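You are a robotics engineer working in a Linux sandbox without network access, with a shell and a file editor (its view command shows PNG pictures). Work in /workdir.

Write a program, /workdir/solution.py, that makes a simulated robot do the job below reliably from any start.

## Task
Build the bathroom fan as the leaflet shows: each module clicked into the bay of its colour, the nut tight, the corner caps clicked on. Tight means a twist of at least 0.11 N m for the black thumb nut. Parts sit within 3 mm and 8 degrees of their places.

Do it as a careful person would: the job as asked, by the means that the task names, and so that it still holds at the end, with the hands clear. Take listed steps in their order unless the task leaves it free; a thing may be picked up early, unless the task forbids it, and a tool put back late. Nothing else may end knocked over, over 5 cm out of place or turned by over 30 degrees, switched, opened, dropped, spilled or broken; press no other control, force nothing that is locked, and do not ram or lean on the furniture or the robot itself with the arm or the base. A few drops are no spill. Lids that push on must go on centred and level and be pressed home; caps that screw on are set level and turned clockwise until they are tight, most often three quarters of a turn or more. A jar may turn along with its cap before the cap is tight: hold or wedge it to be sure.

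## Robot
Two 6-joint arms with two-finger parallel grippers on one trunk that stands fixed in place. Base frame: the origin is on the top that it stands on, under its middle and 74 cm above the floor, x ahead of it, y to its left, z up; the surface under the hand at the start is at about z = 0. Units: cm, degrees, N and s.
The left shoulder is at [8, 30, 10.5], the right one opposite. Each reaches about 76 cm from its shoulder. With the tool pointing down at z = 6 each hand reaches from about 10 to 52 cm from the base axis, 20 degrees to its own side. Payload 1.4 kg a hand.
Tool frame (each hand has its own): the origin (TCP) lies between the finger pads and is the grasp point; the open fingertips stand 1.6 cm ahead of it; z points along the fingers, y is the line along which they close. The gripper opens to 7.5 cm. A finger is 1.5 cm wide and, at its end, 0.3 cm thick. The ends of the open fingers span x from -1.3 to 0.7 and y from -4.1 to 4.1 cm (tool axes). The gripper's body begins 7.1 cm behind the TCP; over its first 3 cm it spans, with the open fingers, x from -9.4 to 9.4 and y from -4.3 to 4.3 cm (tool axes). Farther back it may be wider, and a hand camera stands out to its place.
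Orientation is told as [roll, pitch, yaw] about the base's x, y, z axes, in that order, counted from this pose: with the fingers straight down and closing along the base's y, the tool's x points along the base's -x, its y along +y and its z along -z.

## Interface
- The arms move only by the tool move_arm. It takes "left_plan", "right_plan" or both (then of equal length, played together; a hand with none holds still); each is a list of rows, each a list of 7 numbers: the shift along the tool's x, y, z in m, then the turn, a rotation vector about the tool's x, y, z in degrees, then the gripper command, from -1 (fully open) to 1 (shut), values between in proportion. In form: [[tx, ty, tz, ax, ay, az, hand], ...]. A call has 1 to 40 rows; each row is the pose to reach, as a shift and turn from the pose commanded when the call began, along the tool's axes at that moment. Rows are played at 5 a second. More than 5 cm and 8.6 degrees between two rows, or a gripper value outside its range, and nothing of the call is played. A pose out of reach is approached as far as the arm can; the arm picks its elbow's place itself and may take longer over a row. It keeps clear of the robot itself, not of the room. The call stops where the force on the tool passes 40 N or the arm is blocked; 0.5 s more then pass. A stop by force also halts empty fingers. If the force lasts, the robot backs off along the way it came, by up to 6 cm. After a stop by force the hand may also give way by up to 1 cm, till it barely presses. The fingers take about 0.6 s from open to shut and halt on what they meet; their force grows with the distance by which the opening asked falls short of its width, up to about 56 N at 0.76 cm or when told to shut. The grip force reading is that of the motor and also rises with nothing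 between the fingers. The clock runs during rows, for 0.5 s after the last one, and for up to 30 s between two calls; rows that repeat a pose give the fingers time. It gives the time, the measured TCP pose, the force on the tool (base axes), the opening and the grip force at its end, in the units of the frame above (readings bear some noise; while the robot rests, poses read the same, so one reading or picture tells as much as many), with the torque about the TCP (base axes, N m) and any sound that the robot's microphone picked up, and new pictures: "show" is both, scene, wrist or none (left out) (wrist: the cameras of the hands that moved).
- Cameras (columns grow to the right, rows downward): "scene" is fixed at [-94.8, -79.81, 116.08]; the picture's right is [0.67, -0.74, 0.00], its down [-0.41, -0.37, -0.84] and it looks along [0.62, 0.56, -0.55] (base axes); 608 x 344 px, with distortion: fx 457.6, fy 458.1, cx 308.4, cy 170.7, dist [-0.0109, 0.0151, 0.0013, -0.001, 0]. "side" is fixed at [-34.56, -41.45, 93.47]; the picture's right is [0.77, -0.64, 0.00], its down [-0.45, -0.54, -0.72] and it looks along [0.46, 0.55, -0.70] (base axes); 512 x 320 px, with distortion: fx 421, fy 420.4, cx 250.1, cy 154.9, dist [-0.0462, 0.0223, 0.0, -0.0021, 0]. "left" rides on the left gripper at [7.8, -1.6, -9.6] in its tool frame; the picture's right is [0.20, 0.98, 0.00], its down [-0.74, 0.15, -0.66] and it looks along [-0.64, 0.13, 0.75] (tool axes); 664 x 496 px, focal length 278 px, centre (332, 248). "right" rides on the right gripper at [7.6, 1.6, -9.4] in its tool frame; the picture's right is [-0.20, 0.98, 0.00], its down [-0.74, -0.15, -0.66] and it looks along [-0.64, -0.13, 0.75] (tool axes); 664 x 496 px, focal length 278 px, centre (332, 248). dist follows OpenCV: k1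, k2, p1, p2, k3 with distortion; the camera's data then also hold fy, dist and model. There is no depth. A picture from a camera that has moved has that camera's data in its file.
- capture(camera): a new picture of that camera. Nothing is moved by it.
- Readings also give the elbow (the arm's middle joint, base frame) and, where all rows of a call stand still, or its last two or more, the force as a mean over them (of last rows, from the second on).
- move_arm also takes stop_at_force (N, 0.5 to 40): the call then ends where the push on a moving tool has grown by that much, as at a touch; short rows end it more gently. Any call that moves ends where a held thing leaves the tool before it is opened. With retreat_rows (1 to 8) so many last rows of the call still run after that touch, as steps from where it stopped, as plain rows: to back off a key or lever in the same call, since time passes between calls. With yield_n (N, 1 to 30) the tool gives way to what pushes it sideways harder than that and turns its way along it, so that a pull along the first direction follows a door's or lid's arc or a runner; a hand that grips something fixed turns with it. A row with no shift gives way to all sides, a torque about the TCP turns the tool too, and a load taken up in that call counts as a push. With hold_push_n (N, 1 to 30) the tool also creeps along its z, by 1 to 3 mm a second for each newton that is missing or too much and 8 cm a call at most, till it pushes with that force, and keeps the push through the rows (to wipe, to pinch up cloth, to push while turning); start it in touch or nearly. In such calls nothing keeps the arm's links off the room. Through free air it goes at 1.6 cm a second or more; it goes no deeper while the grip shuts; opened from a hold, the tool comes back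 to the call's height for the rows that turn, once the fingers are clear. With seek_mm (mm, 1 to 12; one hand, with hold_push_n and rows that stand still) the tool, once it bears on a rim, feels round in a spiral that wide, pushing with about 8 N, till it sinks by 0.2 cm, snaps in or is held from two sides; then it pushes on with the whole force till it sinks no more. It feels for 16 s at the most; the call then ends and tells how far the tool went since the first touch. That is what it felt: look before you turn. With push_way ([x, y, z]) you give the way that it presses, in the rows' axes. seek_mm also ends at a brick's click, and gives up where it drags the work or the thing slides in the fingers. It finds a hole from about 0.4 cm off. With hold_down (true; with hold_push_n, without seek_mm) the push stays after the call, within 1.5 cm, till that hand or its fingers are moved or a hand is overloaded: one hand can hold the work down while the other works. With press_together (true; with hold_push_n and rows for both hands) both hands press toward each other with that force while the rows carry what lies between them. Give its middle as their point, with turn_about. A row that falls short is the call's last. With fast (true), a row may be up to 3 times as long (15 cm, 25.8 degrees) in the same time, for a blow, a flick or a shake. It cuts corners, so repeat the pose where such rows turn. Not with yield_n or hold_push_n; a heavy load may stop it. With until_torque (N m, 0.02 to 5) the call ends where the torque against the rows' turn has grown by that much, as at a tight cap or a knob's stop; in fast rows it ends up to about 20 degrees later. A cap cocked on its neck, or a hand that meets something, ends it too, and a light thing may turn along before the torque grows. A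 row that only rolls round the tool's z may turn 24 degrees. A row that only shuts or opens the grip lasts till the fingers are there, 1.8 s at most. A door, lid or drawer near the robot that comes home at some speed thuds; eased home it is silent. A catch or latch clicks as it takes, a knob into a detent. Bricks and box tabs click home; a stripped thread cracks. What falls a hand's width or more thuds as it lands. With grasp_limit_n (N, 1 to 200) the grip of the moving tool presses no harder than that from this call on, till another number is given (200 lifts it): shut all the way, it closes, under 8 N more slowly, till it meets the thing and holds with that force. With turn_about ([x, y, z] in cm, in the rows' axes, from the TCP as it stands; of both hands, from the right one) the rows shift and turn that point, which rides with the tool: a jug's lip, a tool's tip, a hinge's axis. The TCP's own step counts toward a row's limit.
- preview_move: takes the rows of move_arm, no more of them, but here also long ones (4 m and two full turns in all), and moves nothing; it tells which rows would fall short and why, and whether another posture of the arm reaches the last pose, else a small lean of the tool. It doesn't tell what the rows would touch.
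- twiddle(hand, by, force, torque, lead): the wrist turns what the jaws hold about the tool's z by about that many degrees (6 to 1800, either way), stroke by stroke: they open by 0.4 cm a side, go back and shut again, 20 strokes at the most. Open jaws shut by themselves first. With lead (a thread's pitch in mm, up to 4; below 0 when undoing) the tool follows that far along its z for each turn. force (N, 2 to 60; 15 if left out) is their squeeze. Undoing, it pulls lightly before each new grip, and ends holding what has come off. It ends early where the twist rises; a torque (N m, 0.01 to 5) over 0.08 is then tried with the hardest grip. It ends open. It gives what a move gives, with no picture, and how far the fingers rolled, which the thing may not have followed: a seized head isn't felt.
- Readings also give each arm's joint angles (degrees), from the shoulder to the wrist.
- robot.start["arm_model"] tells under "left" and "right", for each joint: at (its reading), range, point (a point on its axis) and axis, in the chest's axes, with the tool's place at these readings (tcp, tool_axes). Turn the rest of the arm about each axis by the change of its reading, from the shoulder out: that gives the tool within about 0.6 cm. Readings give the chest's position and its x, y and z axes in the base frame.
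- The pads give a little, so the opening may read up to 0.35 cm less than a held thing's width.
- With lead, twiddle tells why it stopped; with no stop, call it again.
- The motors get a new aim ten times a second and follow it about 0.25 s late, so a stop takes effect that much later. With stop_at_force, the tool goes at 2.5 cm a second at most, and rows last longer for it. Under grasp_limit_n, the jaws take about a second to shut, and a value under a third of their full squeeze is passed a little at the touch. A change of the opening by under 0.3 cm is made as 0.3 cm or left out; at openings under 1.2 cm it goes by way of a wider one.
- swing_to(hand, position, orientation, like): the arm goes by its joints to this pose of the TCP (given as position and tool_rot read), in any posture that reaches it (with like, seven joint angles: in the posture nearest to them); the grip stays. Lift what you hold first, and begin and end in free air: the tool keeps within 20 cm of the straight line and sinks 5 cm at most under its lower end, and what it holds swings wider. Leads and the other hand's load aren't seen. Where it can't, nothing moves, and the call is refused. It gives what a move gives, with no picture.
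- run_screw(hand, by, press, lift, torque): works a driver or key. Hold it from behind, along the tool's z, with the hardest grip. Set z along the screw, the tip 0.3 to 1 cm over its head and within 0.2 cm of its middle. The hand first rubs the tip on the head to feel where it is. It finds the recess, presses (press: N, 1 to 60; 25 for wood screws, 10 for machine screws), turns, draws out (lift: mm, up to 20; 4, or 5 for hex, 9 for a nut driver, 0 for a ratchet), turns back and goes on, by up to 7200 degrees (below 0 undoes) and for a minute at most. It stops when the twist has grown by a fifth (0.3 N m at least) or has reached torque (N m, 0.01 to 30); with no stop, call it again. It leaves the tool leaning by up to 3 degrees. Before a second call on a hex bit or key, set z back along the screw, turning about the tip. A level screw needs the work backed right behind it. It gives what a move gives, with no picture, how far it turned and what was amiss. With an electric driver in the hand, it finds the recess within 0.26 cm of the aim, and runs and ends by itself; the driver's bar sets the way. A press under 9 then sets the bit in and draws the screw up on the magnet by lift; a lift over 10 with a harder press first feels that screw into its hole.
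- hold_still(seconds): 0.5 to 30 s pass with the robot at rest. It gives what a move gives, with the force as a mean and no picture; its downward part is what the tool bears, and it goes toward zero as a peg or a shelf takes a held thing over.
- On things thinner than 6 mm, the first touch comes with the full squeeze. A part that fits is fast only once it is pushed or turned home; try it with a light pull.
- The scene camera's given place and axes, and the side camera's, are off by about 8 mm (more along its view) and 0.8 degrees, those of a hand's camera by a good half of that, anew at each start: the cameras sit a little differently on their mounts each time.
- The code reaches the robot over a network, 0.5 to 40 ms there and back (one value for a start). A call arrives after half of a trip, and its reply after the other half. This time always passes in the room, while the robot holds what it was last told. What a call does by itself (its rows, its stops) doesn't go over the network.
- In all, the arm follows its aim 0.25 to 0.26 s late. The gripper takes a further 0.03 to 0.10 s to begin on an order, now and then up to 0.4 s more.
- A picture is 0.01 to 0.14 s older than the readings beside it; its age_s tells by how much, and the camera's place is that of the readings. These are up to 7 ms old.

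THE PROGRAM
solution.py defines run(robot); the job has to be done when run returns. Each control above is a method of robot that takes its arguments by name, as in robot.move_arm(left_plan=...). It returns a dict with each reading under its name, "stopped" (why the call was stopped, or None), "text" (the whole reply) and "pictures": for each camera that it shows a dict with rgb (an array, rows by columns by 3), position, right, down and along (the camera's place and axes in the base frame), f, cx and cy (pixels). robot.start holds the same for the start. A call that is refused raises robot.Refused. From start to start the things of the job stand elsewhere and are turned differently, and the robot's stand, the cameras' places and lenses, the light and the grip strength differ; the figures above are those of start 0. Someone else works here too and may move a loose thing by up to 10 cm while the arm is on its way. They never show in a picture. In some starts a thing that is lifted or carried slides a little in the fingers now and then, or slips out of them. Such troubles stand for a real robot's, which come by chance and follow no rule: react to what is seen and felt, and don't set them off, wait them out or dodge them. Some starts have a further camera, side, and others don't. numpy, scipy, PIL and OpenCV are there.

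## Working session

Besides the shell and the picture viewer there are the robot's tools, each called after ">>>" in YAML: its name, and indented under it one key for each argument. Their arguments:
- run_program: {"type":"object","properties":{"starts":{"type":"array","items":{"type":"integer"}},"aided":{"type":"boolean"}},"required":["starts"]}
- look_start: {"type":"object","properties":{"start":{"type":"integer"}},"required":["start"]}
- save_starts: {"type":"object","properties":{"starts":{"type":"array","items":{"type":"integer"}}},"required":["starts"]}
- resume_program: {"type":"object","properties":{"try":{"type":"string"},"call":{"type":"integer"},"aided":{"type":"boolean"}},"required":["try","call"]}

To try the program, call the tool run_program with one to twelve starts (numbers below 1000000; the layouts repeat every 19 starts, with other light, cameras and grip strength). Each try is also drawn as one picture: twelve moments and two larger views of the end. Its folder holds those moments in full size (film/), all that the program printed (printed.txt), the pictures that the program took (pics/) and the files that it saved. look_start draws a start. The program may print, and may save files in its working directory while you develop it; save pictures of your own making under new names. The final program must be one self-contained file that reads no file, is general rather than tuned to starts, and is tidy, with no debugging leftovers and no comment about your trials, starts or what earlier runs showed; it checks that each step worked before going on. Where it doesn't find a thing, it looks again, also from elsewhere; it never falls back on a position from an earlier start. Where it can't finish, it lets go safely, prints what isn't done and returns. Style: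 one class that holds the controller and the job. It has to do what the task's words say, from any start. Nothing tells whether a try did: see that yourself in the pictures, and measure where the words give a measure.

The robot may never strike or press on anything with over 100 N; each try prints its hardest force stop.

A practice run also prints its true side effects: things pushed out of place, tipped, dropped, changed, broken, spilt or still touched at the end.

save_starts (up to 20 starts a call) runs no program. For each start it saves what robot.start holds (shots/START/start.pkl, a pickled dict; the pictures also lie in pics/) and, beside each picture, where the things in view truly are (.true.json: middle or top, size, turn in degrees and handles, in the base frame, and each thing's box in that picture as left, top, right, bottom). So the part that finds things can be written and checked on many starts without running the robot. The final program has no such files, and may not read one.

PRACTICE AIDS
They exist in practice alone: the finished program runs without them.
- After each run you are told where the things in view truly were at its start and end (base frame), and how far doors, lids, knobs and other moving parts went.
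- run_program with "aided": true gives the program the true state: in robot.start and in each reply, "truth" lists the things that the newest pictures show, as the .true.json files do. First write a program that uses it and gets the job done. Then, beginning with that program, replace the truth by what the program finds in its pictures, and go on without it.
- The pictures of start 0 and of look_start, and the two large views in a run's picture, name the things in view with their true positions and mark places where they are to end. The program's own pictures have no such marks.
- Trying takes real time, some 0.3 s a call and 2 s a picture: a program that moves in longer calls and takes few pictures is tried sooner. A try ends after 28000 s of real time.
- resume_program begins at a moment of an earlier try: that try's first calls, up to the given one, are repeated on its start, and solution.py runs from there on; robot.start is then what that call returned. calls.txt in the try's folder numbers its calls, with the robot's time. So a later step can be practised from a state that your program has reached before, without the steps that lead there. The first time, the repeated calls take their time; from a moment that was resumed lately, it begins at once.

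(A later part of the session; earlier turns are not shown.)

```bash
cd /workdir; sed -n 55,125p src/b_arm.py
```

```text
        wrist = pose[..., :3, 3] - pose[..., :3, :3] @ TOOL
        bearing = np.degrees(np.arctan2(wrist[..., 1], wrist[..., 0]))
        rest = turn("z", -bearing) @ pose @ FINGERS_DOWN
        pitch = np.arctan2(rest[..., 0, 2], rest[..., 2, 2])
        out = np.hypot(wrist[..., 0], wrist[..., 1]) - 2.0 + WRIST * np.sin(pitch)
        up = wrist[..., 2] + WRIST * np.cos(pitch)
        forearm = np.hypot(*FOREARM)
        cosine = (out ** 2 + up ** 2 - UPPER_ARM ** 2 - forearm ** 2) / (2 * UPPER_ARM * forearm)
        bend = np.arccos(np.where(np.abs(cosine) < 1, cosine, np.nan))
        shoulder = np.arctan2(out, up) - np.arctan2(forearm * np.sin(bend), UPPER_ARM + forearm * cosine)
        elbow = bend + np.arctan2(-FOREARM[0], FOREARM[1])
        others = [shoulder, elbow, pitch + np.pi - shoulder - elbow, np.arcsin(np.clip(-rest[..., 1, 2], -1, 1)),
                  np.arctan2(rest[..., 1, 0], rest[..., 1, 1])]
        return np.stack([bearing, *np.degrees(others)], -1)

    @staticmethod
    def levers(posture):
        """How far the weight hangs out from shoulder, elbow and wrist, counted from a middling posture."""
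        shoulder, elbow, wrist = np.moveaxis(np.radians(np.cumsum(posture[..., 1:4], -1)), -1, 0)
        hand, forearm = np.sin(wrist), np.sin(elbow - 0.24) - 1
        return np.stack([np.sin(shoulder) + 0.7 * forearm + 0.2 * hand, forearm + 0.3 * hand, hand], -1)

    def true_base(self, arm):
        return twisted(arm.base, np.r_[self.estimate[arm.unknowns][:5], 0])

    def joint_errors(self, arm, posture):
        known = self.estimate[arm.unknowns]
        errors = np.zeros_like(posture) + known[5:11]
        errors[..., 1:4] += known[11:14] * self.levers(posture)
        return errors

    def frames(self, arm, posture):
        """Where the joints and the tool truly are at these readings."""
        return self.chain(self.true_base(arm), posture + self.joint_errors(arm, posture))

    def tool(self, arm, posture=None):
        return self.frames(arm, arm.posture if posture is None else posture)[-1]

    def true_mount(self, arm):
        return twisted(arm.mount, self.estimate[arm.unknowns][14:])

    def posture_for(self, arm, pose):
        angles = self.joints_for(np.linalg.inv(self.true_base(arm)) @ pose)
        return angles - self.joint_errors(arm, angles - self.joint_errors(arm, angles))

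    @staticmethod
    def leeway(arm, posture):
        """The least angle by which a joint stays off its end."""
        spare = np.minimum(posture - arm.limits[:, 0], arm.limits[:, 1] - posture).min(-1)
        return np.nan_to_num(spare, nan=-90.0)

    def jacobian(self, arm, posture, point):
        frames = self.frames(arm, posture)[:6]
        axes = [frame[:3, k] for frame, k in zip(frames, (2, 1, 1, 1, 0, 2))]
        return hinge_twists(axes, np.array([frame[:3, 3] for frame in frames]), point)

    def bearing(self, arm, point):
        return np.degrees(np.arctan2(point[1] - arm.base[1, 3], point[0] - arm.base[0, 3]))

    def other(self, arm):
        return self.arms[self.arms[0] is arm]

    # ------------------------------------------------------------------ moving

    def play(self, arm, postures, look=False):
        """Sends the arm through the postures, one a row, and gives the last reply."""
        postures = np.vstack([self.in_rows(arm, leg, 4.8) for leg in zip([arm.command, *postures], postures)])
        while len(postures):
            rows = np.linalg.inv(self.chain(arm.base, arm.command)[-1]) @ self.chain(arm.base, postures[:40])[-1]
            spins = Rotation.from_matrix(rows[:, :3, :3]).as_rotvec(degrees=True)
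            count = max(1, int(np.cumprod(np.linalg.norm(spins, axis=1) < 100).sum()))
```

```bash
cd /workdir; cat src/c_see.py
```

```text
    # ------------------------------------------------------------------ fitting shapes to pictures

    def view_of(self, arm, reply):
        """A hand camera's picture with the readings that go with it."""
        picture = reply["pictures"][arm.name]
        rgb = np.asarray(picture["rgb"], np.float32)
        return self.placed(Record(arm=arm, posture=arm.posture, width=arm.width, load=arm.load, f=picture["f"],
                                  centre=np.array([picture["cx"], picture["cy"]]) - 0.5, rgb=rgb, image=self.vivid(rgb)))

    @staticmethod
    def vivid(rgb):
        """The picture with its shadows lifted and its colours made stronger, so that faint edges show."""
        lifted = 255 * (rgb / 255) ** 0.7
        return 2 * lifted - lifted.mean(2, keepdims=True)

    def placed(self, view):
        view.tool = self.tool(view.arm, view.posture)
        view.camera = view.tool @ self.true_mount(view.arm)
        return view

    def fixed_view(self, picture):
        """A picture of a fixed camera, freed of its distortion."""
        centre = np.array([picture["cx"], picture["cy"]]) - 0.5
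        lens = np.array([[picture["f"], 0, centre[0]], [0, picture.get("fy", picture["f"]), centre[1]], [0, 0, 1]])
        rgb = cv2.undistort(np.asarray(picture["rgb"], np.float32), lens, np.array(picture.get("dist", [0.0] * 5)))
        return Record(arm=None, camera=self.stated_camera(picture), f=picture["f"], centre=centre, rgb=rgb)

    @staticmethod
    def pixels(view, points):
        inside = (points - view.camera[:3, 3]) @ view.camera[:3, :3]
        return view.f * inside[..., :2] / np.maximum(inside[..., 2:], 0.01) + view.centre

    @staticmethod
    def sample(image, pixels):
        flat = pixels.reshape(-1, 2).astype(np.float32)
        rows = np.resize(flat, (-(-len(flat) // 1000), 1000, 2))
        values = cv2.remap(image, rows, None, cv2.INTER_LINEAR, borderMode=cv2.BORDER_REPLICATE)
        return values.reshape((-1,) + image.shape[2:])[:len(flat)].reshape(pixels.shape[:-1] + image.shape[2:])

    @staticmethod
    def in_frame(view, pixels, margin=3):
        return ((pixels > margin) & (pixels < np.array(view.rgb.shape[1::-1]) - 1 - margin)).all(-1)

    @staticmethod
    def drum_edges(eye, radius, top, rims, sign=0):
        """The edges of an upright cylinder; its far rim, near rim and foot, if given, have radii of their own."""
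        facing, across = np.arctan2(eye[1], eye[0]), np.arccos(min(radius / np.hypot(*eye[:2]), 0.9))
        edges = [arc([0, 0, top], rims[0], 24, sign, facing + np.pi, np.pi - across),
                 arc([0, 0, top], rims[1], 12, 0, facing, across)]
        edges += [arc([0, 0, 0], foot, 14, sign, facing, 0.9 * across) for foot in rims[2:]]
        for side in (1, -1) if across > 0.7 else ():
            x, y = radius * np.cos(facing + side * across), radius * np.sin(facing + side * across)
            edges.append(line([x, y, top - 1.3], [x, y, top], 4, side * sign))
        return edges

    @staticmethod
    def box_edges(eye, centre, half, top, sign=0, chamfer=0.0):
        """The outline of a box; the sign doesn't hold for its top, which may shine."""
        edges = []
        upper, lower = list(sides(centre, half, top)), list(sides(centre, half - chamfer, 0))
        facing = [(eye - start) @ outward > 0 for start, _, outward in upper]
        for k in range(4):
            start, end, _ = lower[k] if facing[k] else upper[k]
            edges.append(line(start, end, int(4 * np.linalg.norm(end - start)) + 2, sign * facing[k]))
            if facing[k] != facing[k - 1]:
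                edges.append(line(lower[k][0], upper[k][0], 4, sign if facing[k - 1] else -sign, 0.25))
        return edges

    @staticmethod
    def past_drum(eye, points, radius, top):
        """Which points beside an upright cylinder the eye sees past it."""
        way = points + (eye - points) * np.linspace(0, 1, 12)[:, None, None] * (top - points[:, 2:]) / (eye[2] - points[:, 2:])
        return (np.hypot(way[..., 0], way[..., 1]) > radius).all(0)

    def motor_edges(self, eye):
        facing, across = np.arctan2(eye[1], eye[0]), np.arccos(min(2.06 / np.hypot(*eye[:2]), 0.9))
        edges = self.drum_edges(eye, 2.08, 3.55, (1.99, 2.02, 2.06))
        edges += [arc([0, 0, z], 2.07, 16, 0, facing, 0.85 * across) for z in COPPER_BAND]
        for side in (1, -1):
            lug = np.vstack(self.box_edges(eye, np.array([side * LUG.middle, 0]), LUG.half, LUG.top, 1))
            edges.append(lug[self.past_drum(eye, lug[:, :3], 2.0, 3.6)])
        return edges

    def housing_edges(self, eye):
        edges = [line(start, end, 26, -1, 0.2) for start, end, _ in sides(0, 8, PLATE)]
        fitted = [part.kind for part in self.parts if part.fitted]
        for name, centre in BAYS.items():
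            half = np.array(KINDS[name].half)
            for (start, end, outward), (outer_start, outer_end, _) in zip(sides(centre, half + 0.035, BAY_WALL),
                                                                          sides(centre, half + 0.224, BAY_WALL)):
                towards = (eye - start) @ outward
                if towards < -0.5:
                    edges.append(line(outer_start, outer_end, 5, -1))
                if name not in fitted and towards > 0.5:
                    edges.append(line(start, end, 8, 1, 0.2))
                elif name not in fitted:
                    edges.append(line(start - [0, 0, 0.47], end - [0, 0, 0.47], 4, 1, 0.35))
        facing = np.arctan2(eye[1], eye[0])
        edges.append(arc([0, 0, PLATE], 4.6, 30, 1, facing, 1.4))
        if "motor" not in fitted:
            deep = np.vstack([arc([0, 0, 1.13], 4.6, 24, 1, facing + np.pi, 1.2)]
                             + [arc([0, 0, CUP_RIM], radius, 16, sign, middle, 1.25)
                                for radius, sign in ((2.44, -1), (2.11, 1)) for middle in (np.pi / 2, -np.pi / 2)])
            at_rim = eye + (deep[:, :3] - eye) * (eye[2] - PLATE) / (eye[2] - deep[:, 2:3])
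            edges.append(deep[np.hypot(at_rim[:, 0], at_rim[:, 1]) < 4.45])
        return edges

    @staticmethod
    def grille_edges(eye):
        edges = [line(start, end, 20, -1, 0.1) for start, end, outward in sides(0, 8, GRILLE_FACE)
                 if (eye - start) @ outward < 0]
        edges += [line(start, end, 10, 0, 0.1) for start, end, outward in sides(0, 8, GRILLE_FACE)
                  if (eye - start) @ outward >= 0]
        for half, sign in ((5.15, 1), (4.65, -1), (4.2, 1), (3.75, -1), (3.3, 1), (2.85, -1)):
            for start, end, outward in sides(0, half, GRILLE_FACE):
                if sign * (eye - start) @ outward > 0:
                    middle = (start + end) / 2
                    edges += [line(start, middle, 5, sign, 0.2), line(middle, end, 5, sign, 0.2)]
        return edges

    def edges(self, kind, eye):
        """Samples on the edges that a thing shows to an eye placed so in the thing's own frame."""
        if kind == "housing":
            return np.vstack(self.housing_edges(eye))
        if kind == "grille":
            return np.vstack(self.grille_edges(eye))
        if kind == "motor":
            return np.vstack(self.motor_edges(eye))
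        if kind == "impeller":
            near = np.arctan2(eye[1], eye[0])
            return np.vstack(self.drum_edges(eye, 1.62, 2.4, (1.6, 1.6))
                             + [arc([0, 0, 2.4], 0.465, 7, 1, near, 1.4), arc([0, 0, 2.4], 0.37, 7, 1, near + np.pi, 1.4)])
        if kind == "nut":
            return np.vstack(self.drum_edges(eye, 1.1, 1.4, (1.07, 1.065, 1.01), 1))
        if kind == "cap":
            return np.vstack(self.drum_edges(eye, 0.775, 1.4, (0.758, 0.773, 0.73)))
        half, top = np.array(KINDS[kind.split()[0]].half) - 0.025, MODULE["top"]
        edges = self.box_edges(eye, 0, half, top, int(kind == "black"), 0.03)
        if kind == "black in shadow":
            edges += [line(start, end, int(3 * np.linalg.norm(end - start)) + 1)
                      for start, end, outward in sides(0, half - 0.02, top) if (eye - start) @ outward > 0.12 * eye[2]]
        return np.vstack(edges)

    def turned_to_lugs(self, view, pose):
        """The motor's pose, turned so that its lugs lie where the view is darkest."""
        yaws = np.arange(0, 360, 2.0)
        face = np.stack(grid([2.2, 2.4], [-0.1, 0.1], [0.3, 0.7, 1.1]), 1)
        points = carried(turn("z", yaws), face).reshape(-1, 3)
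        seen = self.past_drum(np.linalg.solve(pose, view.camera[:, 3])[:3], points, 2.1, 3.6)
        points = carried(pose, points)
        seen &= self.unhidden(view.camera[:3, 3], points, [hull_planes(carried(view.tool, corners))
                                                           for corners in self.hand_solids(view.width)])
        shade = np.log(self.sample(view.rgb, self.pixels(view, points)).max(1) + 8)
        darkness = np.where(seen, np.median(shade[seen]) - shade - 0.3, 0).reshape(2, len(yaws) // 2, -1).sum((0, 2))
        return pose @ turn("z", yaws[np.argmax(darkness)])

    @staticmethod
    def hand_solids(width):
        """The hand as convex bodies in the tool's frame."""
        (tip, knee, shoulder), back = FINGER_FRONT, FINGER_BACK
        pieces = [[tip, knee, back[0], back[1], back[0] + [0, 0.2, 0], back[1] + [0, 0.5, 0]],
                  [knee, shoulder, back[1], back[3], back[1] + [0, 0.5, 0], back[3] + [0, 2.2, 0],
                   [0.7, 2.5, -7.0], [-5.5, 2.5, -7.0]]]
        solids = [np.stack(grid([-7.8, 0.9], [-4.9, 4.9], [-11.0, -6.1]), 1)]
        for piece, side in itertools.product(pieces, (1, -1)):
            corners = np.vstack([piece, np.multiply(piece, [1, 0, 1])])
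            solids.append((corners + [0, width / 2, 0]) * [1, side, 1])
        return solids

    def screens(self, view, subject):
        """The planes of the convex bodies that may hide a thing in a view."""
        solids = [carried(view.tool, corners) for corners in self.hand_solids(view.width)]
        for thing in self.parts + [self.housing]:
            held = view.load is not None and view.load.part is thing
            pose = view.tool @ view.load.pose if held else thing.pose
            if pose is None or thing is subject or (view.load is not None and view.load.part is subject):
                continue
            if thing is self.housing and subject.fitted:
                continue
            if thing.fitted or held or thing is self.housing or thing.kind in ("motor", "grille"):
                solids += [carried(pose, block_corners(block)) for block in BLOCKS[thing.kind]]
        return [hull_planes(corners) for corners in solids]

    @staticmethod
    def unhidden(eye, points, screens, margin=0.06):
        """Which points the eye sees past all the bodies."""
        seen, rays = np.ones(len(points), bool), points - eye
        for planes in screens:
            rate = rays @ planes[:, :3].T
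            when = (margin - planes[:, :3] @ eye - planes[:, 3]) / np.where(np.abs(rate) < 1e-9, 1e-9, rate)
            enters = np.where(rate < 0, when, -np.inf).max(1)
            leaves = np.where(rate >= 0, when, np.inf).min(1)
            seen &= ~((enters < leaves) & (enters < 1) & (leaves > 0))
        return seen

    def visible_edges(self, view, thing, pose, screens):
        """The edge samples that the view shows, and their share of all."""
        edges = self.edges(thing.kind, np.linalg.solve(pose, view.camera[:, 3])[:3])
        if view.load is not None and view.load.part is thing:
            edges = np.vstack([edges, view.load.lettering])
        points = carried(pose, edges[:, :3])
        seen = self.in_frame(view, self.pixels(view, points)) & self.unhidden(view.camera[:3, 3], points, screens)
        return edges[seen], seen.mean()

    def projected(self, view, edges, pose):
        """The samples' places in the picture and their normals there."""
        pixels = self.pixels(view, carried(pose, edges[:, :3]))
        along = self.pixels(view, carried(pose, edges[:, :3] + 0.01 * edges[:, 3:6])) - pixels
        along /= np.linalg.norm(along, axis=-1, keepdims=True) + 1e-12
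        return pixels, along[..., ::-1] * [-1, 1]

    @staticmethod
    def pixel_slopes(view, edges, pose, normals):
        """How far each sample moves along its normal for a twist of the pose."""
        points = carried(pose, edges[:, :3])
        inside = (points - view.camera[:3, 3]) @ view.camera[:3, :3]
        slope = np.c_[normals, -(normals * inside[:, :2]).sum(1) / inside[:, 2]] * view.f / inside[:, 2:]
        slope = slope @ view.camera[:3, :3].T
        return np.c_[slope, np.radians(np.cross(points - pose[:3, 3], slope))]

    @staticmethod
    def edge_maps(image, slack):
        """The strength of edges within so many pixels: rising in 16 directions, then either way in 8."""
        smooth = cv2.GaussianBlur(image, (0, 0), 0.9)
        dx, dy = (cv2.Sobel(smooth, -1, k, 1 - k, ksize=1) for k in (1, 0))
        slopes = [dx * float(np.cos(angle)) + dy * float(np.sin(angle)) for angle in np.arange(8) * np.pi / 8]
        sizes = np.sqrt([cv2.transform(slope * slope, np.ones((1, 3))) for slope in slopes])
        strength = np.maximum(sizes - np.roll(sizes, 4, 0), 0)
        strength /= strength + 20
        rising = np.array([cv2.transform(slope, np.ones((1, 3))) >= 0 for slope in slopes])
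        disc = cv2.getStructuringElement(cv2.MORPH_ELLIPSE, (2 * slack + 1,) * 2)
        return np.array([cv2.blur(cv2.dilate(layer, disc), (slack | 1, slack | 1))
                         for layer in (*(strength * rising), *(strength * ~rising), *strength)])

    def best_match(self, view, edges, poses, slack):
        """The one of many poses at which the edges lie best on the picture's."""
        pixels, normals = self.projected(view, edges, poses)
        pixels = np.clip(pixels.round().astype(int), 0, np.array(view.rgb.shape[1::-1]) - 1)
        low, high = np.maximum(pixels.min((0, 1)) - 4, 0), pixels.max((0, 1)) + 5
        maps = self.edge_maps(view.image[low[1]:high[1], low[0]:high[0]], slack)
        way = np.round(np.arctan2(normals[..., 1], normals[..., 0]) * 8 / np.pi).astype(int) + 8 * (edges[:, 6] < 0)
        layer = np.where(edges[:, 6] == 0, 16 + way % 8, way % 16)
        return poses[np.argmax(maps[layer, pixels[..., 1] - low[1], pixels[..., 0] - low[0]].mean(1))]

    def search(self, view, edges, pose, doubt):
        """Looks for the edges, from coarse to fine, in all directions in which the pose is in doubt."""
        edges = edges[::1 + len(edges) // 120]
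        slopes, root = self.pixel_slopes(view, edges, pose, self.projected(view, edges, pose)[1]), np.linalg.cholesky(doubt)
        _, sizes, axes = np.linalg.svd(slopes @ root / len(edges) ** 0.5, full_matrices=False)
        reach = 2.8 * sizes
        while reach.max() > 1.6:
            step = next(step for step in 1.2 ** np.arange(1, 40) if np.prod(2 * (reach / step).round() + 1) < 6000)
            counts = (reach / step).round()
            offsets = np.stack(grid(*[np.arange(-count, count + 1) for count in counts]), 1) * step / (sizes + 1e-9)
            twists = offsets[np.linalg.norm(offsets, axis=1) < 4.2] @ axes @ root.T
            poses = shift(*(pose[:3, 3] + twists[:, :3]).T)
            poses[:, :3, :3] = Rotation.from_rotvec(twists[:, 3:], degrees=True).as_matrix() @ pose[:3, :3]
            pose, reach = self.best_match(view, edges, poses, int(0.75 * step)), np.minimum(reach, 1.1 * step)
        return pose

    def edge_offsets(self, view, pixels, normals, signs, reach):
        """How far along its normal each sample finds an edge, and that edge's contrast."""
        steps = np.arange(-reach - 1.25, reach + 1.3, 0.5)
        spots = pixels[:, None] + normals[:, None] * steps[:, None]
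        along = (normals[:, ::-1] * [1, -1])[:, None]
        profile = sum(self.sample(view.image, spots + k * along) for k in (-1, -0.33, 0.33, 1)) / 4
        change, steps = profile[:, 3:] - profile[:, :-3], (steps[3:] + steps[:-3]) / 2
        contrast = np.linalg.norm(change, axis=2) * (change.sum(2) * signs[:, None] >= 0)
        before, here, after = contrast[:, :-2], contrast[:, 1:-1], contrast[:, 2:]
        peaks = here * (here >= before) * (here > after)
        pick = np.arange(len(pixels)), np.argmax(peaks * np.exp(-0.5 * (steps[1:-1] / reach) ** 2), 1)
        bend = np.minimum(before[pick] - 2 * here[pick] + after[pick], -1e-6)
        return steps[1:-1][pick[1]] + 0.25 * np.clip((before[pick] - after[pick]) / bend, -2, 2), peaks[pick]

    def refine(self, view, edges, pose, expected, doubt, reaches, swell=0.025):
        """Fits a pose to the picture's edges.

        "doubt" is the covariance of its twist from the expected one; the outline may look larger or smaller by "swell".
        """
        prior, radial = block_diag(np.linalg.inv(doubt), 1), edges[:, :3] - edges[:, :3].mean(0)
        radial *= swell / np.linalg.norm(radial, axis=1).mean()
        for reach in reaches:
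            pixels, normals = self.projected(view, edges, pose)
            offsets, contrast = self.edge_offsets(view, pixels, normals, edges[:, 6], reach)
            jacobian, step = self.pixel_slopes(view, edges, pose, normals), np.zeros(7)
            jacobian = np.c_[jacobian, (jacobian[:, :3] @ pose[:3, :3] * radial).sum(1)]
            for scale in (reach, reach / 2, reach / 3):
                weight = np.clip((contrast - 5) / 25, 0, 1) / (1 + ((offsets - jacobian @ step) / scale) ** 2) ** 2
                known = 4 * (jacobian.T * weight) @ jacobian + prior
                step = np.linalg.solve(known, 4 * jacobian.T @ (weight * offsets) + prior[:, :6] @ twist_between(pose, expected))
            pose = twisted(pose, step[:6])
        agree = (np.abs(offsets - jacobian @ step) < 0.8) & (contrast > 9)
        return Record(pose=pose, information=np.linalg.inv(np.linalg.inv(known)[:6, :6]) - prior[:6, :6],
                      quality=agree.mean(), count=agree.sum(), view=view)

    def match(self, view, thing, expected, doubt):
        """The best fit of a thing's shape near its expected pose; None if too little of it is in view."""
        screens, pose = self.screens(view, thing), expected
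        for reaches in (None, (3, 2), (1.5, 1.5)):
            edges, share = self.visible_edges(view, thing, pose, screens)
            if len(edges) < 14:
                return None
            if reaches is None:
                pose = self.search(view, edges, pose, doubt)
            else:
                fit = self.refine(view, edges, pose, expected, doubt, reaches)
                pose, fit.share = fit.pose, share
        return fit

    # ------------------------------------------------------------------ calibration

    def sensitivity(self, view, point):
        """How a point seen in a view moves with the unknowns of its arm, and its doubt from the joints' play."""
        joints = self.jacobian(view.arm, view.posture, point)
        slide, axes = np.eye(6, 3), view.tool[:3, :3]
        full = np.zeros((6, len(self.estimate)))
        full[:, view.arm.unknowns] = np.hstack([
            slide, hinge_twists(np.eye(3)[:2], view.arm.base[:3, 3], point), joints,
            joints[:, 1:4] * self.levers(view.posture), slide @ axes, hinge_twists(axes.T, view.camera[:3, 3], point)])
        return full, (joints * JOINT_PLAY ** 2) @ joints.T + np.diag([0.02] * 3 + [0.05] * 3) ** 2

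    def mark(self):
        """What the housing's place is judged by: the housing itself, or the grille once that covers it."""
        return next((part for part in self.parts if part.kind == "grille" and part.fitted), self.housing)

    def doubt_about_mark(self, view):
        """The covariance of the twist by which a view shows the mark off its believed pose."""
        slope, play = self.sensitivity(view, self.mark().pose[:3, 3])
        slope[[0, 1, 5], [0, 1, 2]] = -1
        return slope @ self.covariance @ slope.T + play

    def calibrate(self, fit=None, thing=None):
        """Adds a sighting, and fits the housing's place and the arms' errors to all sightings."""
        if fit is not None:
            noise = np.linalg.inv(fit.information + np.diag([1e-2] * 3 + [1e-3] * 3))
            self.sightings.append(Record(view=Record(arm=fit.view.arm, posture=fit.view.posture), kind=thing.kind,
                                         seat=thing.seat if thing is self.mark() else None,
                                         relative=np.linalg.solve(fit.view.camera, fit.pose), noise=noise))
        prior = np.diag(PRIOR_DOUBT ** -2)
        for _ in range(3 if len(self.sightings) < 8 else 1):
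            information, pull = prior.copy(), -prior @ np.r_[0, 0, 0, self.estimate[3:]]
            for arm in self.arms:
                mount = slice(arm.unknowns.stop - 6, arm.unknowns.stop)
                for found, weight in arm.fingers:
                    information[mount, mount] += weight / len(arm.fingers) ** 0.5
                    pull[mount] += weight @ (found - self.estimate[mount]) / len(arm.fingers) ** 0.5
                at_home = self.placed(Record(arm=arm, posture=arm.home))
                slope = self.sensitivity(at_home, at_home.tool[:3, 3])[0][:3]
                slope[:, mount] = 0
                information += slope.T @ slope / HOME_DOUBT ** 2
                pull += slope.T @ (self.chain(arm.base, arm.home)[-1] - at_home.tool)[:3, 3] / HOME_DOUBT ** 2
            for sighting in self.sightings:
                pose = self.placed(sighting.view).camera @ sighting.relative
                slope, play = self.sensitivity(sighting.view, pose[:3, 3])
                if sighting.seat is not None:
                    slope[[0, 1, 5], [0, 1, 2]] = -1
                    error, rows = twist_between(pose, self.housing.pose @ sighting.seat), list(range(6))
                else:
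                    error = twist_between(pose, shift(z=-pose[2, 3]) @ upright(pose))
                    rows = [2, 3, 4] if sighting.kind == "grille" else [2]
                weight = np.linalg.inv((sighting.noise + play)[np.ix_(rows, rows)])
                if sighting is not self.sightings[-1]:
                    weight /= 1 + error[rows] @ weight @ error[rows] / (4 * len(rows))
                information += slope[rows].T @ weight @ slope[rows]
                pull += slope[rows].T @ weight @ error[rows]
            self.covariance = np.linalg.inv(information)
            self.estimate = self.estimate + self.covariance @ pull
            if self.housing.pose is not None:
                self.housing.pose = shift(*self.estimate[:2]) @ turn("z", self.estimate[2])
        for part in self.parts:
            if part.fitted:
                part.pose = self.housing.pose @ part.seat

    def measure_fingers(self, view):
        """Finds how the camera sits on the hand from the outline of the wide open fingers."""
        if len(view.arm.fingers) > 2:
            return
        edges = []
        for side in (1, -1):
            front, back = ((points + [0, FULL_OPENING / 2, 0]) * [1, side, 1] for points in (FINGER_FRONT, FINGER_BACK))
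            edges += [line(front[0], front[1], 14, -side, 0.1), line(front[1], front[2], 14, -side, 0.1),
                      line(back[0], front[0] - [0, 0.25 * side, 0], 4, -side, 0.25), line(back[1], back[0], 8, -side)]
        edges = np.vstack(edges)
        arm = view.arm
        in_tool = Record(**{**vars(view), "camera": arm.mount})
        at_camera, doubt = shift(*arm.mount[:3, 3]), np.diag(ARM_DOUBT[14:] ** 2)
        edges[:, :3] -= arm.mount[:3, 3]
        fit = self.refine(in_tool, edges, self.search(in_tool, edges, at_camera, 2 * doubt), at_camera, doubt, (3, 2, 1.5), 0)
        if fit.quality > 0.6:
            weight = np.linalg.inv(np.linalg.inv(fit.information + 1e-3 * np.eye(6)) + np.diag([.03] * 3 + [.3] * 3) ** 2)
            arm.fingers.append((-twist_between(at_camera, fit.pose), weight))
            self.calibrate()
            self.placed(view)

    def begin_anew(self, pose):
        """Takes the housing to be at that pose, and forgets all that was learned while it was believed elsewhere."""
        self.housing.pose = shift(*pose[:2, 3]) @ turn("z", heading(pose))
        self.estimate[:3] = *pose[:2, 3], heading(pose)
        if self.sightings:
            self.sightings, self.leads = [], []
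            self.surveys = [survey for survey in self.surveys if survey.arm is None or survey.posture is survey.arm.home]
            for arm in self.arms:
                arm.known, arm.sights = False, 0
            for part in self.parts:
                if part.pose is not None and not part.fitted:
                    self.lose(part, part.pose)

    def sight_housing(self, view):
        """Looks for the housing where it is expected, else all over the view; learns from it and tells whether it is seen."""
        mark, fit, doubt = self.mark(), None, None
        if self.sightings:
            doubt = self.doubt_about_mark(view)
            fit = self.match(view, mark, mark.pose, 2 * doubt)
        if (fit is None or fit.quality < 0.45) and mark is self.housing:
            fits = (self.match(view, mark, pose, SPOT_DOUBT) for score, pose in self.spot_bays(view) if score > 1.3)
            fit = next((fit for fit in fits if fit and fit.quality > 0.65 and fit.count > 130), None)
            if fit and (doubt is None or np.any(twist_between(mark.pose, fit.pose) ** 2 > 16 * np.diag(doubt) + 1)):
                self.begin_anew(fit.pose)
        if fit is None or fit.quality <= 0.65 or fit.count <= 60:
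            return False
        self.calibrate(fit, mark)
        view.arm.sights += 1
        return True
```

```bash
cd /workdir; cat src/d_chart.py src/e_find.py
```

```text
    # ------------------------------------------------------------------ charting the table

    def overhead(self, view, layers, height, step=1):
        """A picture, or layers made from it, as it falls on the map at that height; zero outside of it."""
        size = step * CELL
        to_world = np.array([[0, size, MAP_CORNER[0]], [size, 0, MAP_CORNER[1]], [0, 0, height], [0, 0, 1]])
        lens = np.array([[view.f, 0, view.centre[0]], [0, view.f, view.centre[1]], [0, 0, 1]])
        mapping = lens @ np.linalg.inv(view.camera)[:3] @ to_world
        rows, columns = np.indices([count // step for count in MAP_SHAPE], np.float32)
        x, y, depth = np.float32(mapping[:, 0, None, None] * columns + mapping[:, 1, None, None] * rows
                                 + mapping[:, 2, None, None])
        x[depth < 1] = -1e4
        return cv2.remap(layers, x / np.maximum(depth, 1), y / np.maximum(depth, 1), cv2.INTER_LINEAR)

    def on_chart(self, layer, points):
        return self.sample(np.float32(layer), (points[..., :2] - MAP_CORNER)[..., ::-1])

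    def past_hand(self, view):
        """Which pixels of a view don't show the hand or its load."""
        clear = np.ones(view.rgb.shape[:2], np.uint8)
        solids = self.hand_solids(view.width) if view.arm else []
        if view.arm and view.load:
            solids += [carried(view.load.pose, block_corners(block)) for block in BLOCKS[view.load.part.kind]]
        for corners in solids:
            outline = np.clip(self.pixels(view, carried(view.tool, corners)), -1e4, 1e4).astype(np.int32)
            cv2.fillConvexPoly(clear, cv2.convexHull(outline), 0)
        return cv2.erode(clear, disc(5)) > 0

    def find_table(self, view):
        """Notes in a view which pixels show bare table: smooth patches of its tint, not of the wall's paler one."""
        view.tints = cv2.transform(np.log(cv2.GaussianBlur(view.rgb, (0, 0), 1.0) + 6), TINTS)
        view.clear = self.past_hand(view)
        slopes = np.dstack([cv2.Sobel(view.tints, -1, k, 1 - k, scale=1 / 8) * np.float32([1, 2, 3]) for k in (0, 1)])
        rows, columns = np.indices(view.clear.shape)
        rays = np.dstack([columns - view.centre[0], rows - view.centre[1], 0 * rows + view.f]) @ view.camera[:3, :3].T
        rays /= np.linalg.norm(rays, axis=2, keepdims=True)
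        ground = view.camera[:3, 3] - rays * view.camera[2, 3] / np.minimum(rays[..., 2:], -0.35)
        smooth = view.clear & (np.linalg.norm(slopes, axis=2) < 0.045) & (rays[..., 2] < -0.35)
        known = self.on_chart(self.table, ground) > 0.9 if view.arm else np.linalg.norm(ground - [16, 0, 0], axis=2) < 24
        known &= smooth & (np.abs(view.tints[..., 1] - 0.19) < 0.11)
        tint = np.median(view.tints[known], 0) if known.sum() > 500 else None
        if view.arm:
            if known.sum() > 15000 or view.arm.table_tint is None:
                view.arm.table_tint = tint
            tint = view.arm.table_tint
        view.table, view.table_tint = np.zeros(smooth.shape, np.float32), tint
        if tint is not None:
            bright, green, warm = np.moveaxis(view.tints - tint, 2, 0)
            alike = (smooth & (bright > -1.3) & (green + 0.25 * np.maximum(bright, 0) > -0.06) & (green < 0.2)
                     & (view.tints[..., 1] > 0.04) & (np.abs(warm) < 0.04 + np.maximum(green, 0)))
            _, patches = cv2.connectedComponents(cv2.morphologyEx(np.uint8(alike), cv2.MORPH_OPEN, disc(2)), connectivity=4)
            sizes, overlaps, greens, pallors = (np.bincount(patches.ravel(), layer.ravel())
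                                                for layer in (alike, known, view.tints[..., 1], -green - 0.17 * bright))
            joined = (overlaps > np.clip(0.25 * sizes, 60, 2500)) & ((pallors < 0.025 * sizes) | (overlaps == overlaps[1:].max(initial=0)))
            green_enough = (sizes > view.f) & (greens > max(tint[1] - 0.025, 0.12) * sizes) & (pallors < 0.015 * sizes)
            view.table = np.float32((joined | green_enough)[patches] & (patches > 0))

    def chart(self, view=None):
        """Adds a view, and works out how far it is from each place to what may stand above each level."""
        if view is not None:
            self.find_table(view)
            self.surveys.append(Record(**{**vars(view), "rgb": None, "image": None, "tints": None, "spent": True}))
        blocked = np.ones((len(LEVELS),) + CHART.shape[:2], np.uint8)
        for survey in self.surveys:
            blur = self.vagueness(self.placed(survey).arm) if survey.arm else 0.015 * survey.camera[2, 3] + 1
            for k, level in enumerate(LEVELS):
                if level < survey.camera[2, 3] - 4:
                    blocked[k:] &= 1 - cv2.erode(np.uint8(self.overhead(survey, survey.table, level, 4) > 0.7), disc(blur))
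        self.table = blocked[0] == 0
        blocked &= self.block_distance(self.obstacles(), np.dstack([CHART, 0 * self.table])) > 1.5
        for arm in self.arms:
            blocked[2:] &= np.linalg.norm(CHART - arm.base[:2, 3], axis=2) > 15
        self.margins = []
        for layer, least in zip(blocked, (0, 1.5, 3.5, 3.5)):
            layer = cv2.morphologyEx(layer, cv2.MORPH_OPEN, disc(least))
            outside, inside = (cv2.distanceTransform(mask, cv2.DIST_L2, 5) for mask in (1 - layer, layer))
            self.margins.append(np.where(layer, 0.5 - inside, outside - 0.5))

    def unexplored_distance(self, points):
        """How far points are from the unexplored parts, taken as sheer walls and as slopes like the leaflet's."""
        beside = [self.on_chart(margin, points) for margin in self.margins]
        height = points[..., 2]
        sheer = np.min([np.where((aside > 0) & (height > top), np.hypot(aside, height - top), np.maximum(aside, height - top))
                        for aside, top in zip(beside[1:], LEVELS[2:] + (np.inf,))], 0)
        return sheer, np.max([sheer, height - TALLEST, (height + 1.4 * beside[2]) / 1.72], 0)
    # ------------------------------------------------------------------ choosing views

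    def lookouts(self, arm, count=24000):
        """A wide choice of postures to take pictures from."""
        low, high = [-140, 14, 7, -12, -25, -110], [140, 54, 36, 35, 25, 110]
        bearing, out, up, tilt, lean, roll = np.random.default_rng(0).uniform(low, high, (count, 6)).T
        bends = np.tile(self.in_plane(arm, *(values[:count // 24] for values in (out, up, tilt))), (24, 1))
        postures = np.c_[bearing, bends, lean, roll]
        return postures[self.leeway(arm, postures) > 4]

    def in_free_view(self, arm, postures, points):
        """For each posture, which of the points the camera sees past the open hand, and from how far."""
        tool = self.tool(arm, postures)
        eye = (tool @ self.true_mount(arm))[:, None, :3, 3]
        rays = np.float32(points - eye) @ np.float32(tool[:, :3, :3])
        ahead, aside = (np.degrees(np.arctan2(sign * rays[..., k], rays[..., 2])) for k, sign in ((0, -1), (1, arm.side)))
        free = (ahead > 4) & (aside > -38) & (aside < 42) & ((ahead < 33) | (ahead < 50) & (np.abs(aside - 8) < 14))
        distance = np.linalg.norm(rays, axis=-1)
        return free & (eye[..., 2] - points[..., 2] > 0.55 * distance), distance

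    def vagueness(self, arm):
        """How far the hand may be from where it is believed to be."""
        return 2.0 / (1 + sum(sighting.view.arm is arm for sighting in self.sightings))

    def safest(self, arm, postures, daring=12):
        """Those of the postures, not looked from before, that keep clear of all, or else reach least into the unknown."""
        for survey in self.surveys:
            if survey.arm is arm and survey.spent:
                postures = postures[np.abs(postures - survey.posture).max(1) > 12]
        if not len(postures):
            return postures
        room = self.clearance(arm, postures, FULL_OPENING)
        wary = np.where(room.all > 2 + self.vagueness(arm), room.wary, -np.inf)
        return postures[wary > min(1.5, max(np.sort(wary)[-12:][0], -daring))]

    def view_from(self, arm, postures):
        """Takes a picture from the first of the postures that the arm can get to; None if there is none."""
        self.engage(arm)
        self.reset_opening(arm, FULL_OPENING)
        for posture in postures[:8]:
            reply = self.travel(arm, posture, look=True)
            if reply is not None:
                return self.view_of(arm, reply)
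        return None

    def facing(self, arm, point, nearest, farthest, daring=12):
        """Safe postures from which the camera sees a point from so far, past what stands on the table."""
        free, distance = self.in_free_view(arm, arm.lookouts, point[None])
        postures = arm.lookouts[(free & (distance > nearest) & (distance < farthest))[:, 0]][:900]
        eyes = (self.tool(arm, postures) @ self.true_mount(arm))[:, None, :3, 3]
        lines = point + (eyes - point) * np.linspace(0.25, 0.9, 10)[:, None]
        trunk = np.array([(*arm.base[:2, 3], 0, 0, 0, 4.6, 30.0)])
        return self.safest(arm, postures[self.block_distance(np.vstack([self.obstacles(), trunk]), lines).min(1) > 1.5], daring)

    def arms_near(self, point):
        """The arms, the one that is handier for that point first."""
        return sorted(self.arms, key=lambda arm: max(np.linalg.norm(arm.base[:2, 3] - point[:2]), 42) - 6 * (arm is self.worker))

    def explore(self):
        """Takes the picture that shows most of what is still worth a look; None if nothing is."""
        from_table = cv2.distanceTransform(np.uint8(~self.table), cv2.DIST_L2, 3)
        worth = self.curiosity * np.where(self.table, 0.1, np.exp(-from_table / 8))
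        if self.housing.pose is not None:
            worth *= np.exp(-np.linalg.norm(CHART - self.housing.pose[:2, 3], axis=2) / 40)
        points = np.dstack([CHART, 0 * worth])
        worth = cv2.blur(worth * (self.block_distance(self.obstacles(), points) > 0), (3, 3))[1::3, 1::3]
        points, worth = points[1::3, 1::3][worth > 1e-3], worth[worth > 1e-3]
        options = []
        for arm in self.arms:
            postures = self.safest(arm, arm.lookouts[len(self.surveys) % 7::7])
            free, distance = self.in_free_view(arm, postures, points)
            gains = (free & (distance < 44)) @ worth * (1 if arm is self.worker else 0.25)
            gains /= 1 + np.abs(postures - arm.posture).max(1, initial=0) / 300
            options.append((gains.max(initial=0), arm, postures[np.argsort(-gains)]))
        for gain, arm, postures in sorted(options, key=lambda option: -option[0]):
            view = self.view_from(arm, postures) if gain > 0.03 else None
            if view:
                return view
        return None

    def take_in(self, view):
        """Charts what a view shows, and looks for the parts in it."""
        self.chart(view)
        free, distance = self.in_free_view(view.arm, view.posture[None], np.dstack([CHART, 0 * self.table]).reshape(-1, 3))
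        near = (distance < 48).reshape(self.table.shape)
        self.curiosity[near & free.reshape(near.shape)] *= 0.3
        self.curiosity[near & (self.overhead(view, view.table, 0, 4) > 0.7)] *= 0.2
        if self.sightings:
            self.notice(view)

    # ------------------------------------------------------------------ finding the housing

    def spot_bays(self, view, heights=(-3.0, 0.0, 3.0)):
        """The likeliest poses of the housing, judged by the colours of its bays."""
        found = []
        for height in heights:
            image = cv2.blur(self.overhead(view, view.rgb, PLATE + height, 2), (2, 2))
            colours = image / (cv2.dilate(image, np.ones((9, 9))) + 10)
            likeness = {name: np.maximum(1 - np.linalg.norm(colours - np.float32(colour), axis=2) / 0.5, 0)
                        * (0.3 if name == "black" else 1) * image.any(2) for name, colour in BAY_COLOURS.items()}
            for yaw in range(0, 360, 6):
                places = carried(turn("z", yaw), np.array([[*BAYS[name], 0] for name in likeness]))[:, :2]
                score = sum(np.roll(layer, -np.round(place / (2 * CELL)).astype(int), (0, 1))
                            for layer, place in zip(likeness.values(), places))
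                best = np.array(np.unravel_index(np.argmax(score), score.shape))
                found.append((score.max(), shift(*(MAP_CORNER + (best - 0.5) * 2 * CELL), height) @ turn("z", yaw)))
        return sorted(found, key=lambda entry: -entry[0])[:3]

    def find_housing(self, views):
        """Goes to look where these views suggest the housing, then all over, till a hand's camera has it."""
        hints = sorted((self.spot_bays(view, [0.0])[0] for view in views), key=lambda hint: -hint[0])
        places = [pose[:3, 3] + [0, 0, PLATE] for score, pose in hints[:2] if score > 0.9]
        for attempt in range(24):
            view = None
            if attempt < 2 * len(places):
                place = places[attempt // 2]
                arm = self.arms_near(place)[0]
                postures = self.facing(arm, place, 22, 36)
                view = self.view_from(arm, postures[np.argsort(np.abs(postures - arm.posture).max(1))])
            view = view or self.explore()
            if view is None:
                break
            self.measure_fingers(view)
            found = self.sight_housing(view)
            self.take_in(view)
            if found:
                return
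        raise self.Stuck("the housing wasn't found")

    def learn_arm(self, arm):
        """Views the housing from the postures that tell the most about the arm's errors, unless these are known."""
        for attempt in range(14):
            if arm.known or arm.sights + attempt / 3 >= 8:
                break
            self.engage(arm)
            postures, worth = self.facing(arm, self.housing.pose[:3, 3] + [0, 0, PLATE + 1], 14, 34)[:200], []
            for posture in postures:
                view = self.placed(Record(arm=arm, posture=posture))
                noise = self.sensitivity(view, self.mark().pose[:3, 3])[1] + np.diag([0.03] * 3 + [0.15] * 3) ** 2
                worth.append(np.linalg.slogdet(self.doubt_about_mark(view) + noise)[1] - np.linalg.slogdet(noise)[1]
                             - np.abs(posture - arm.posture).max() / 100)
            view = self.view_from(arm, postures[np.argsort(worth)[::-1]])
            if view is None:
                break
            self.measure_fingers(view)
            self.sight_housing(view)
            self.take_in(view)
        arm.known = True

    # ------------------------------------------------------------------ finding the parts

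    def spot_parts(self, view, kinds):
        """Leads to loose parts: patches of a part's colours and size that have bare table around them."""
        if view.table_tint is None:
            return []
        bright, green, warm = np.moveaxis(view.tints - view.table_tint, 2, 0)
        plain = (green < -0.05) & (np.abs(warm) < 0.12)
        colours = {"blue": (warm < -0.25) & (green < 0.1), "green": (green > 0.2) & (np.abs(warm) < 0.15), "orange": warm > 0.25,
                   "black": plain & (bright < -0.55), "grey": plain & (bright > -1.2), "white": plain & (bright > 0)}
        leads, eye, off_table = [], view.camera[:3, 3], view.clear & (view.table == 0)
        for kind in kinds:
            names, core, rim = LOOKS[kind]
            step, height = 1 + (core > 1.5), 0.55 * KINDS[kind].top
            alike = [colours[name] & off_table for name in names.split()]
            layers = self.overhead(view, np.float32(np.dstack([view.clear, np.any(alike, 0), alike[0], view.table])), height, step)
            inner, middle, outer = (cv2.filter2D(layers, -1, np.float32(disc(radius / CELL / step))) * (CELL * step) ** 2 / np.pi
                                    for radius in (core, rim, rim + 1))
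            inner, ring = inner / np.maximum(inner[..., :1], 0.8 * core ** 2), (outer - middle) / np.maximum((outer - middle)[..., :1], 1.4 * rim)
            score = inner[..., 1] * np.minimum(middle[..., 2] / 0.3, 1) - ring[..., 1] - np.maximum(0.6 - ring[..., 3], 0) * (core < 5)
            score = cv2.GaussianBlur(score, (0, 0), 0.3 * core / CELL / step)
            for cell in np.argwhere((score > 0.3) & (score == cv2.dilate(score, disc(rim / CELL / step)))):
                point = np.r_[MAP_CORNER + cell * CELL * step, height]
                sight_line = point + (eye - point) * np.linspace(0, 0.9, 40)[:, None]
                if np.linalg.norm(eye - point) < min(55, 2.6 * eye[2]) and self.block_distance(self.obstacles(), sight_line).min() > 0:
                    leads.append(Record(kind=kind, pose=shift(*point[:2]), score=score[tuple(cell)], visits=0, fitted=False))
        return sorted(leads, key=lambda lead: -lead.score)

    def sight_part(self, view, part, slack, yaws=(0,)):
        """Looks for a loose part within about so far of its pose, turned by these yaws; gives the fit or None."""
        slope, play = self.sensitivity(view, part.pose[:3, 3])
        doubt = np.diag(slope @ self.covariance @ slope.T + play)
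        doubt = np.diag(np.r_[slack ** 2, slack ** 2, doubt[2:5], min(12 * slack, 12) ** 2])
        standing = shift(z=-part.pose[2, 3]) @ upright(part.pose)
        guises = [part, Record(kind="black in shadow", fitted=False)] if part.kind == "black" else [part]
        fits = [self.match(view, guise, standing @ turn("z", yaw), doubt) for guise in guises for yaw in yaws]
        fit = max(filter(None, fits), key=lambda fit: fit.quality, default=None)
        if fit and part.kind == "motor" and len(yaws) > 1:
            fit = self.match(view, part, self.turned_to_lugs(view, fit.pose), doubt * np.diag([0.1, 0.1, 1, 1, 1, 0.1]))
        return fit if fit and fit.quality > 0.6 else None

    def place_part(self, part, fit):
        relative = np.linalg.solve(fit.view.camera, fit.pose)
        self.calibrate(fit, part)
        part.pose = upright(self.placed(fit.view).camera @ relative)

    def missing(self, kind):
        return [part for part in self.parts if part.kind == kind and part.pose is None]

    def is_bare(self, view, pose):
        """Whether a view shows nothing but table around a place."""
        around = np.vstack([arc([0, 0, 0.7], radius, 10)[:, :3] for radius in (0.4, 0.8, 1 + self.vagueness(view.arm))])
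        pixels = self.pixels(view, carried(pose, around))
        return self.in_frame(view, pixels).all() and self.sample(view.table, pixels).min() > 0.9

    def is_taken(self, pose):
        """Whether something known stands at a place."""
        return self.block_distance(self.obstacles(), pose[None, :3, 3])[0] < 0.3

    @staticmethod
    def is_sure(lead, fit):
        """Whether a fit is near, whole and good enough to take a lead for the part."""
        large, distance = KINDS[lead.kind].top > 2, np.linalg.norm(fit.pose[:3, 3] - fit.view.camera[:3, 3])
        needed = 0.67 if lead.kind == "motor" else 0.75 if large or distance < 27 else 0.83
        return (distance < (42 if large else 36) and fit.quality > needed and (fit.share > 0.7 or fit.count > 100)
                and (lead.score > (0.35 if large else 0.55) or lead.visits > 0))

    def notice(self, view):
        """Forgets the parts whose places are bare, and follows up what looks like a missing one."""
        for part in self.parts:
            if part.pose is not None and not part.fitted and self.is_bare(view, part.pose):
                self.lose(part, part.pose)
        for lead in self.spot_parts(view, [kind for kind in KINDS if self.missing(kind)]):
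            if not self.missing(lead.kind) or self.is_taken(lead.pose):
                continue
            fit = self.sight_part(view, lead, 0.9, np.arange(0, 360 / KINDS[lead.kind].folds, 90 if lead.kind == "motor" else 30))
            if fit is None:
                continue
            lead.pose = shift(*fit.pose[:2, 3])
            twins = [old for old in self.leads if old.kind == lead.kind and np.linalg.norm(old.pose - lead.pose) < 2]
            lead.visits = max((old.visits for old in twins), default=0)
            if self.is_sure(lead, fit):
                self.place_part(self.missing(lead.kind)[0], fit)
            else:
                lead.score *= fit.quality
                self.leads = [old for old in self.leads if not any(old is twin for twin in twins)] + [lead]
        self.leads = [lead for lead in self.leads if not self.is_taken(lead.pose) and not self.is_bare(view, lead.pose)]

    def lose(self, part, last_pose):
        """Gives a part up as missing, and has the search begin around where it was."""
        part.pose = None
        self.curiosity += 0.2 + 30 * np.exp(-(np.linalg.norm(CHART - last_pose[:2, 3], axis=2) / 12) ** 2)

    def follow_lead(self, kinds, least, daring):
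        """Takes a close picture of the best lead to one of these kinds that scores so much; None if there is none."""
        for lead in sorted(self.leads, key=lambda lead: -lead.score / 2 ** lead.visits):
            if lead.kind in kinds and lead.score / 2 ** lead.visits > least:
                lead.visits += 1
                point = lead.pose[:3, 3] + [0, 0, 1]
                for arm in self.arms_near(point):
                    postures = self.facing(arm, point, *((22, 34) if lead.kind == "grille" else (14, 24)), daring)
                    view = self.view_from(arm, postures[np.argsort(np.abs(postures - arm.posture).max(1))])
                    if view:
                        return view
        return None

    def locate(self, parts, patience, daring=3):
        """Looks around, in at most so many pictures, till these parts are found; tells whether they are."""
        for count in range(patience):
            kinds = {part.kind for part in parts if part.pose is None}
            view = kinds and (self.follow_lead(kinds, 0.15 if count % 3 == 2 else 0.35, daring) or self.explore()
                              or self.follow_lead(kinds, 0.04, daring))
            if not view:
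                break
            self.take_in(view)
        return all(part.pose is not None for part in parts)

    def insist_on(self, part):
        """Finds a part; if it isn't found at once, doubts all that was found before and searches the whole table anew."""
        if self.locate([part], 30):
            return
        self.curiosity, self.leads = self.curiosity + 1, []
        for survey in self.surveys:
            survey.spent = False
        for other in self.parts:
            if other.pose is not None and not other.fitted and other.kind not in ("motor", "impeller", "grille"):
                self.lose(other, other.pose)
        if not self.locate([part], 50, daring=10):
            raise self.Stuck(f"the {part.kind} part wasn't found")
```

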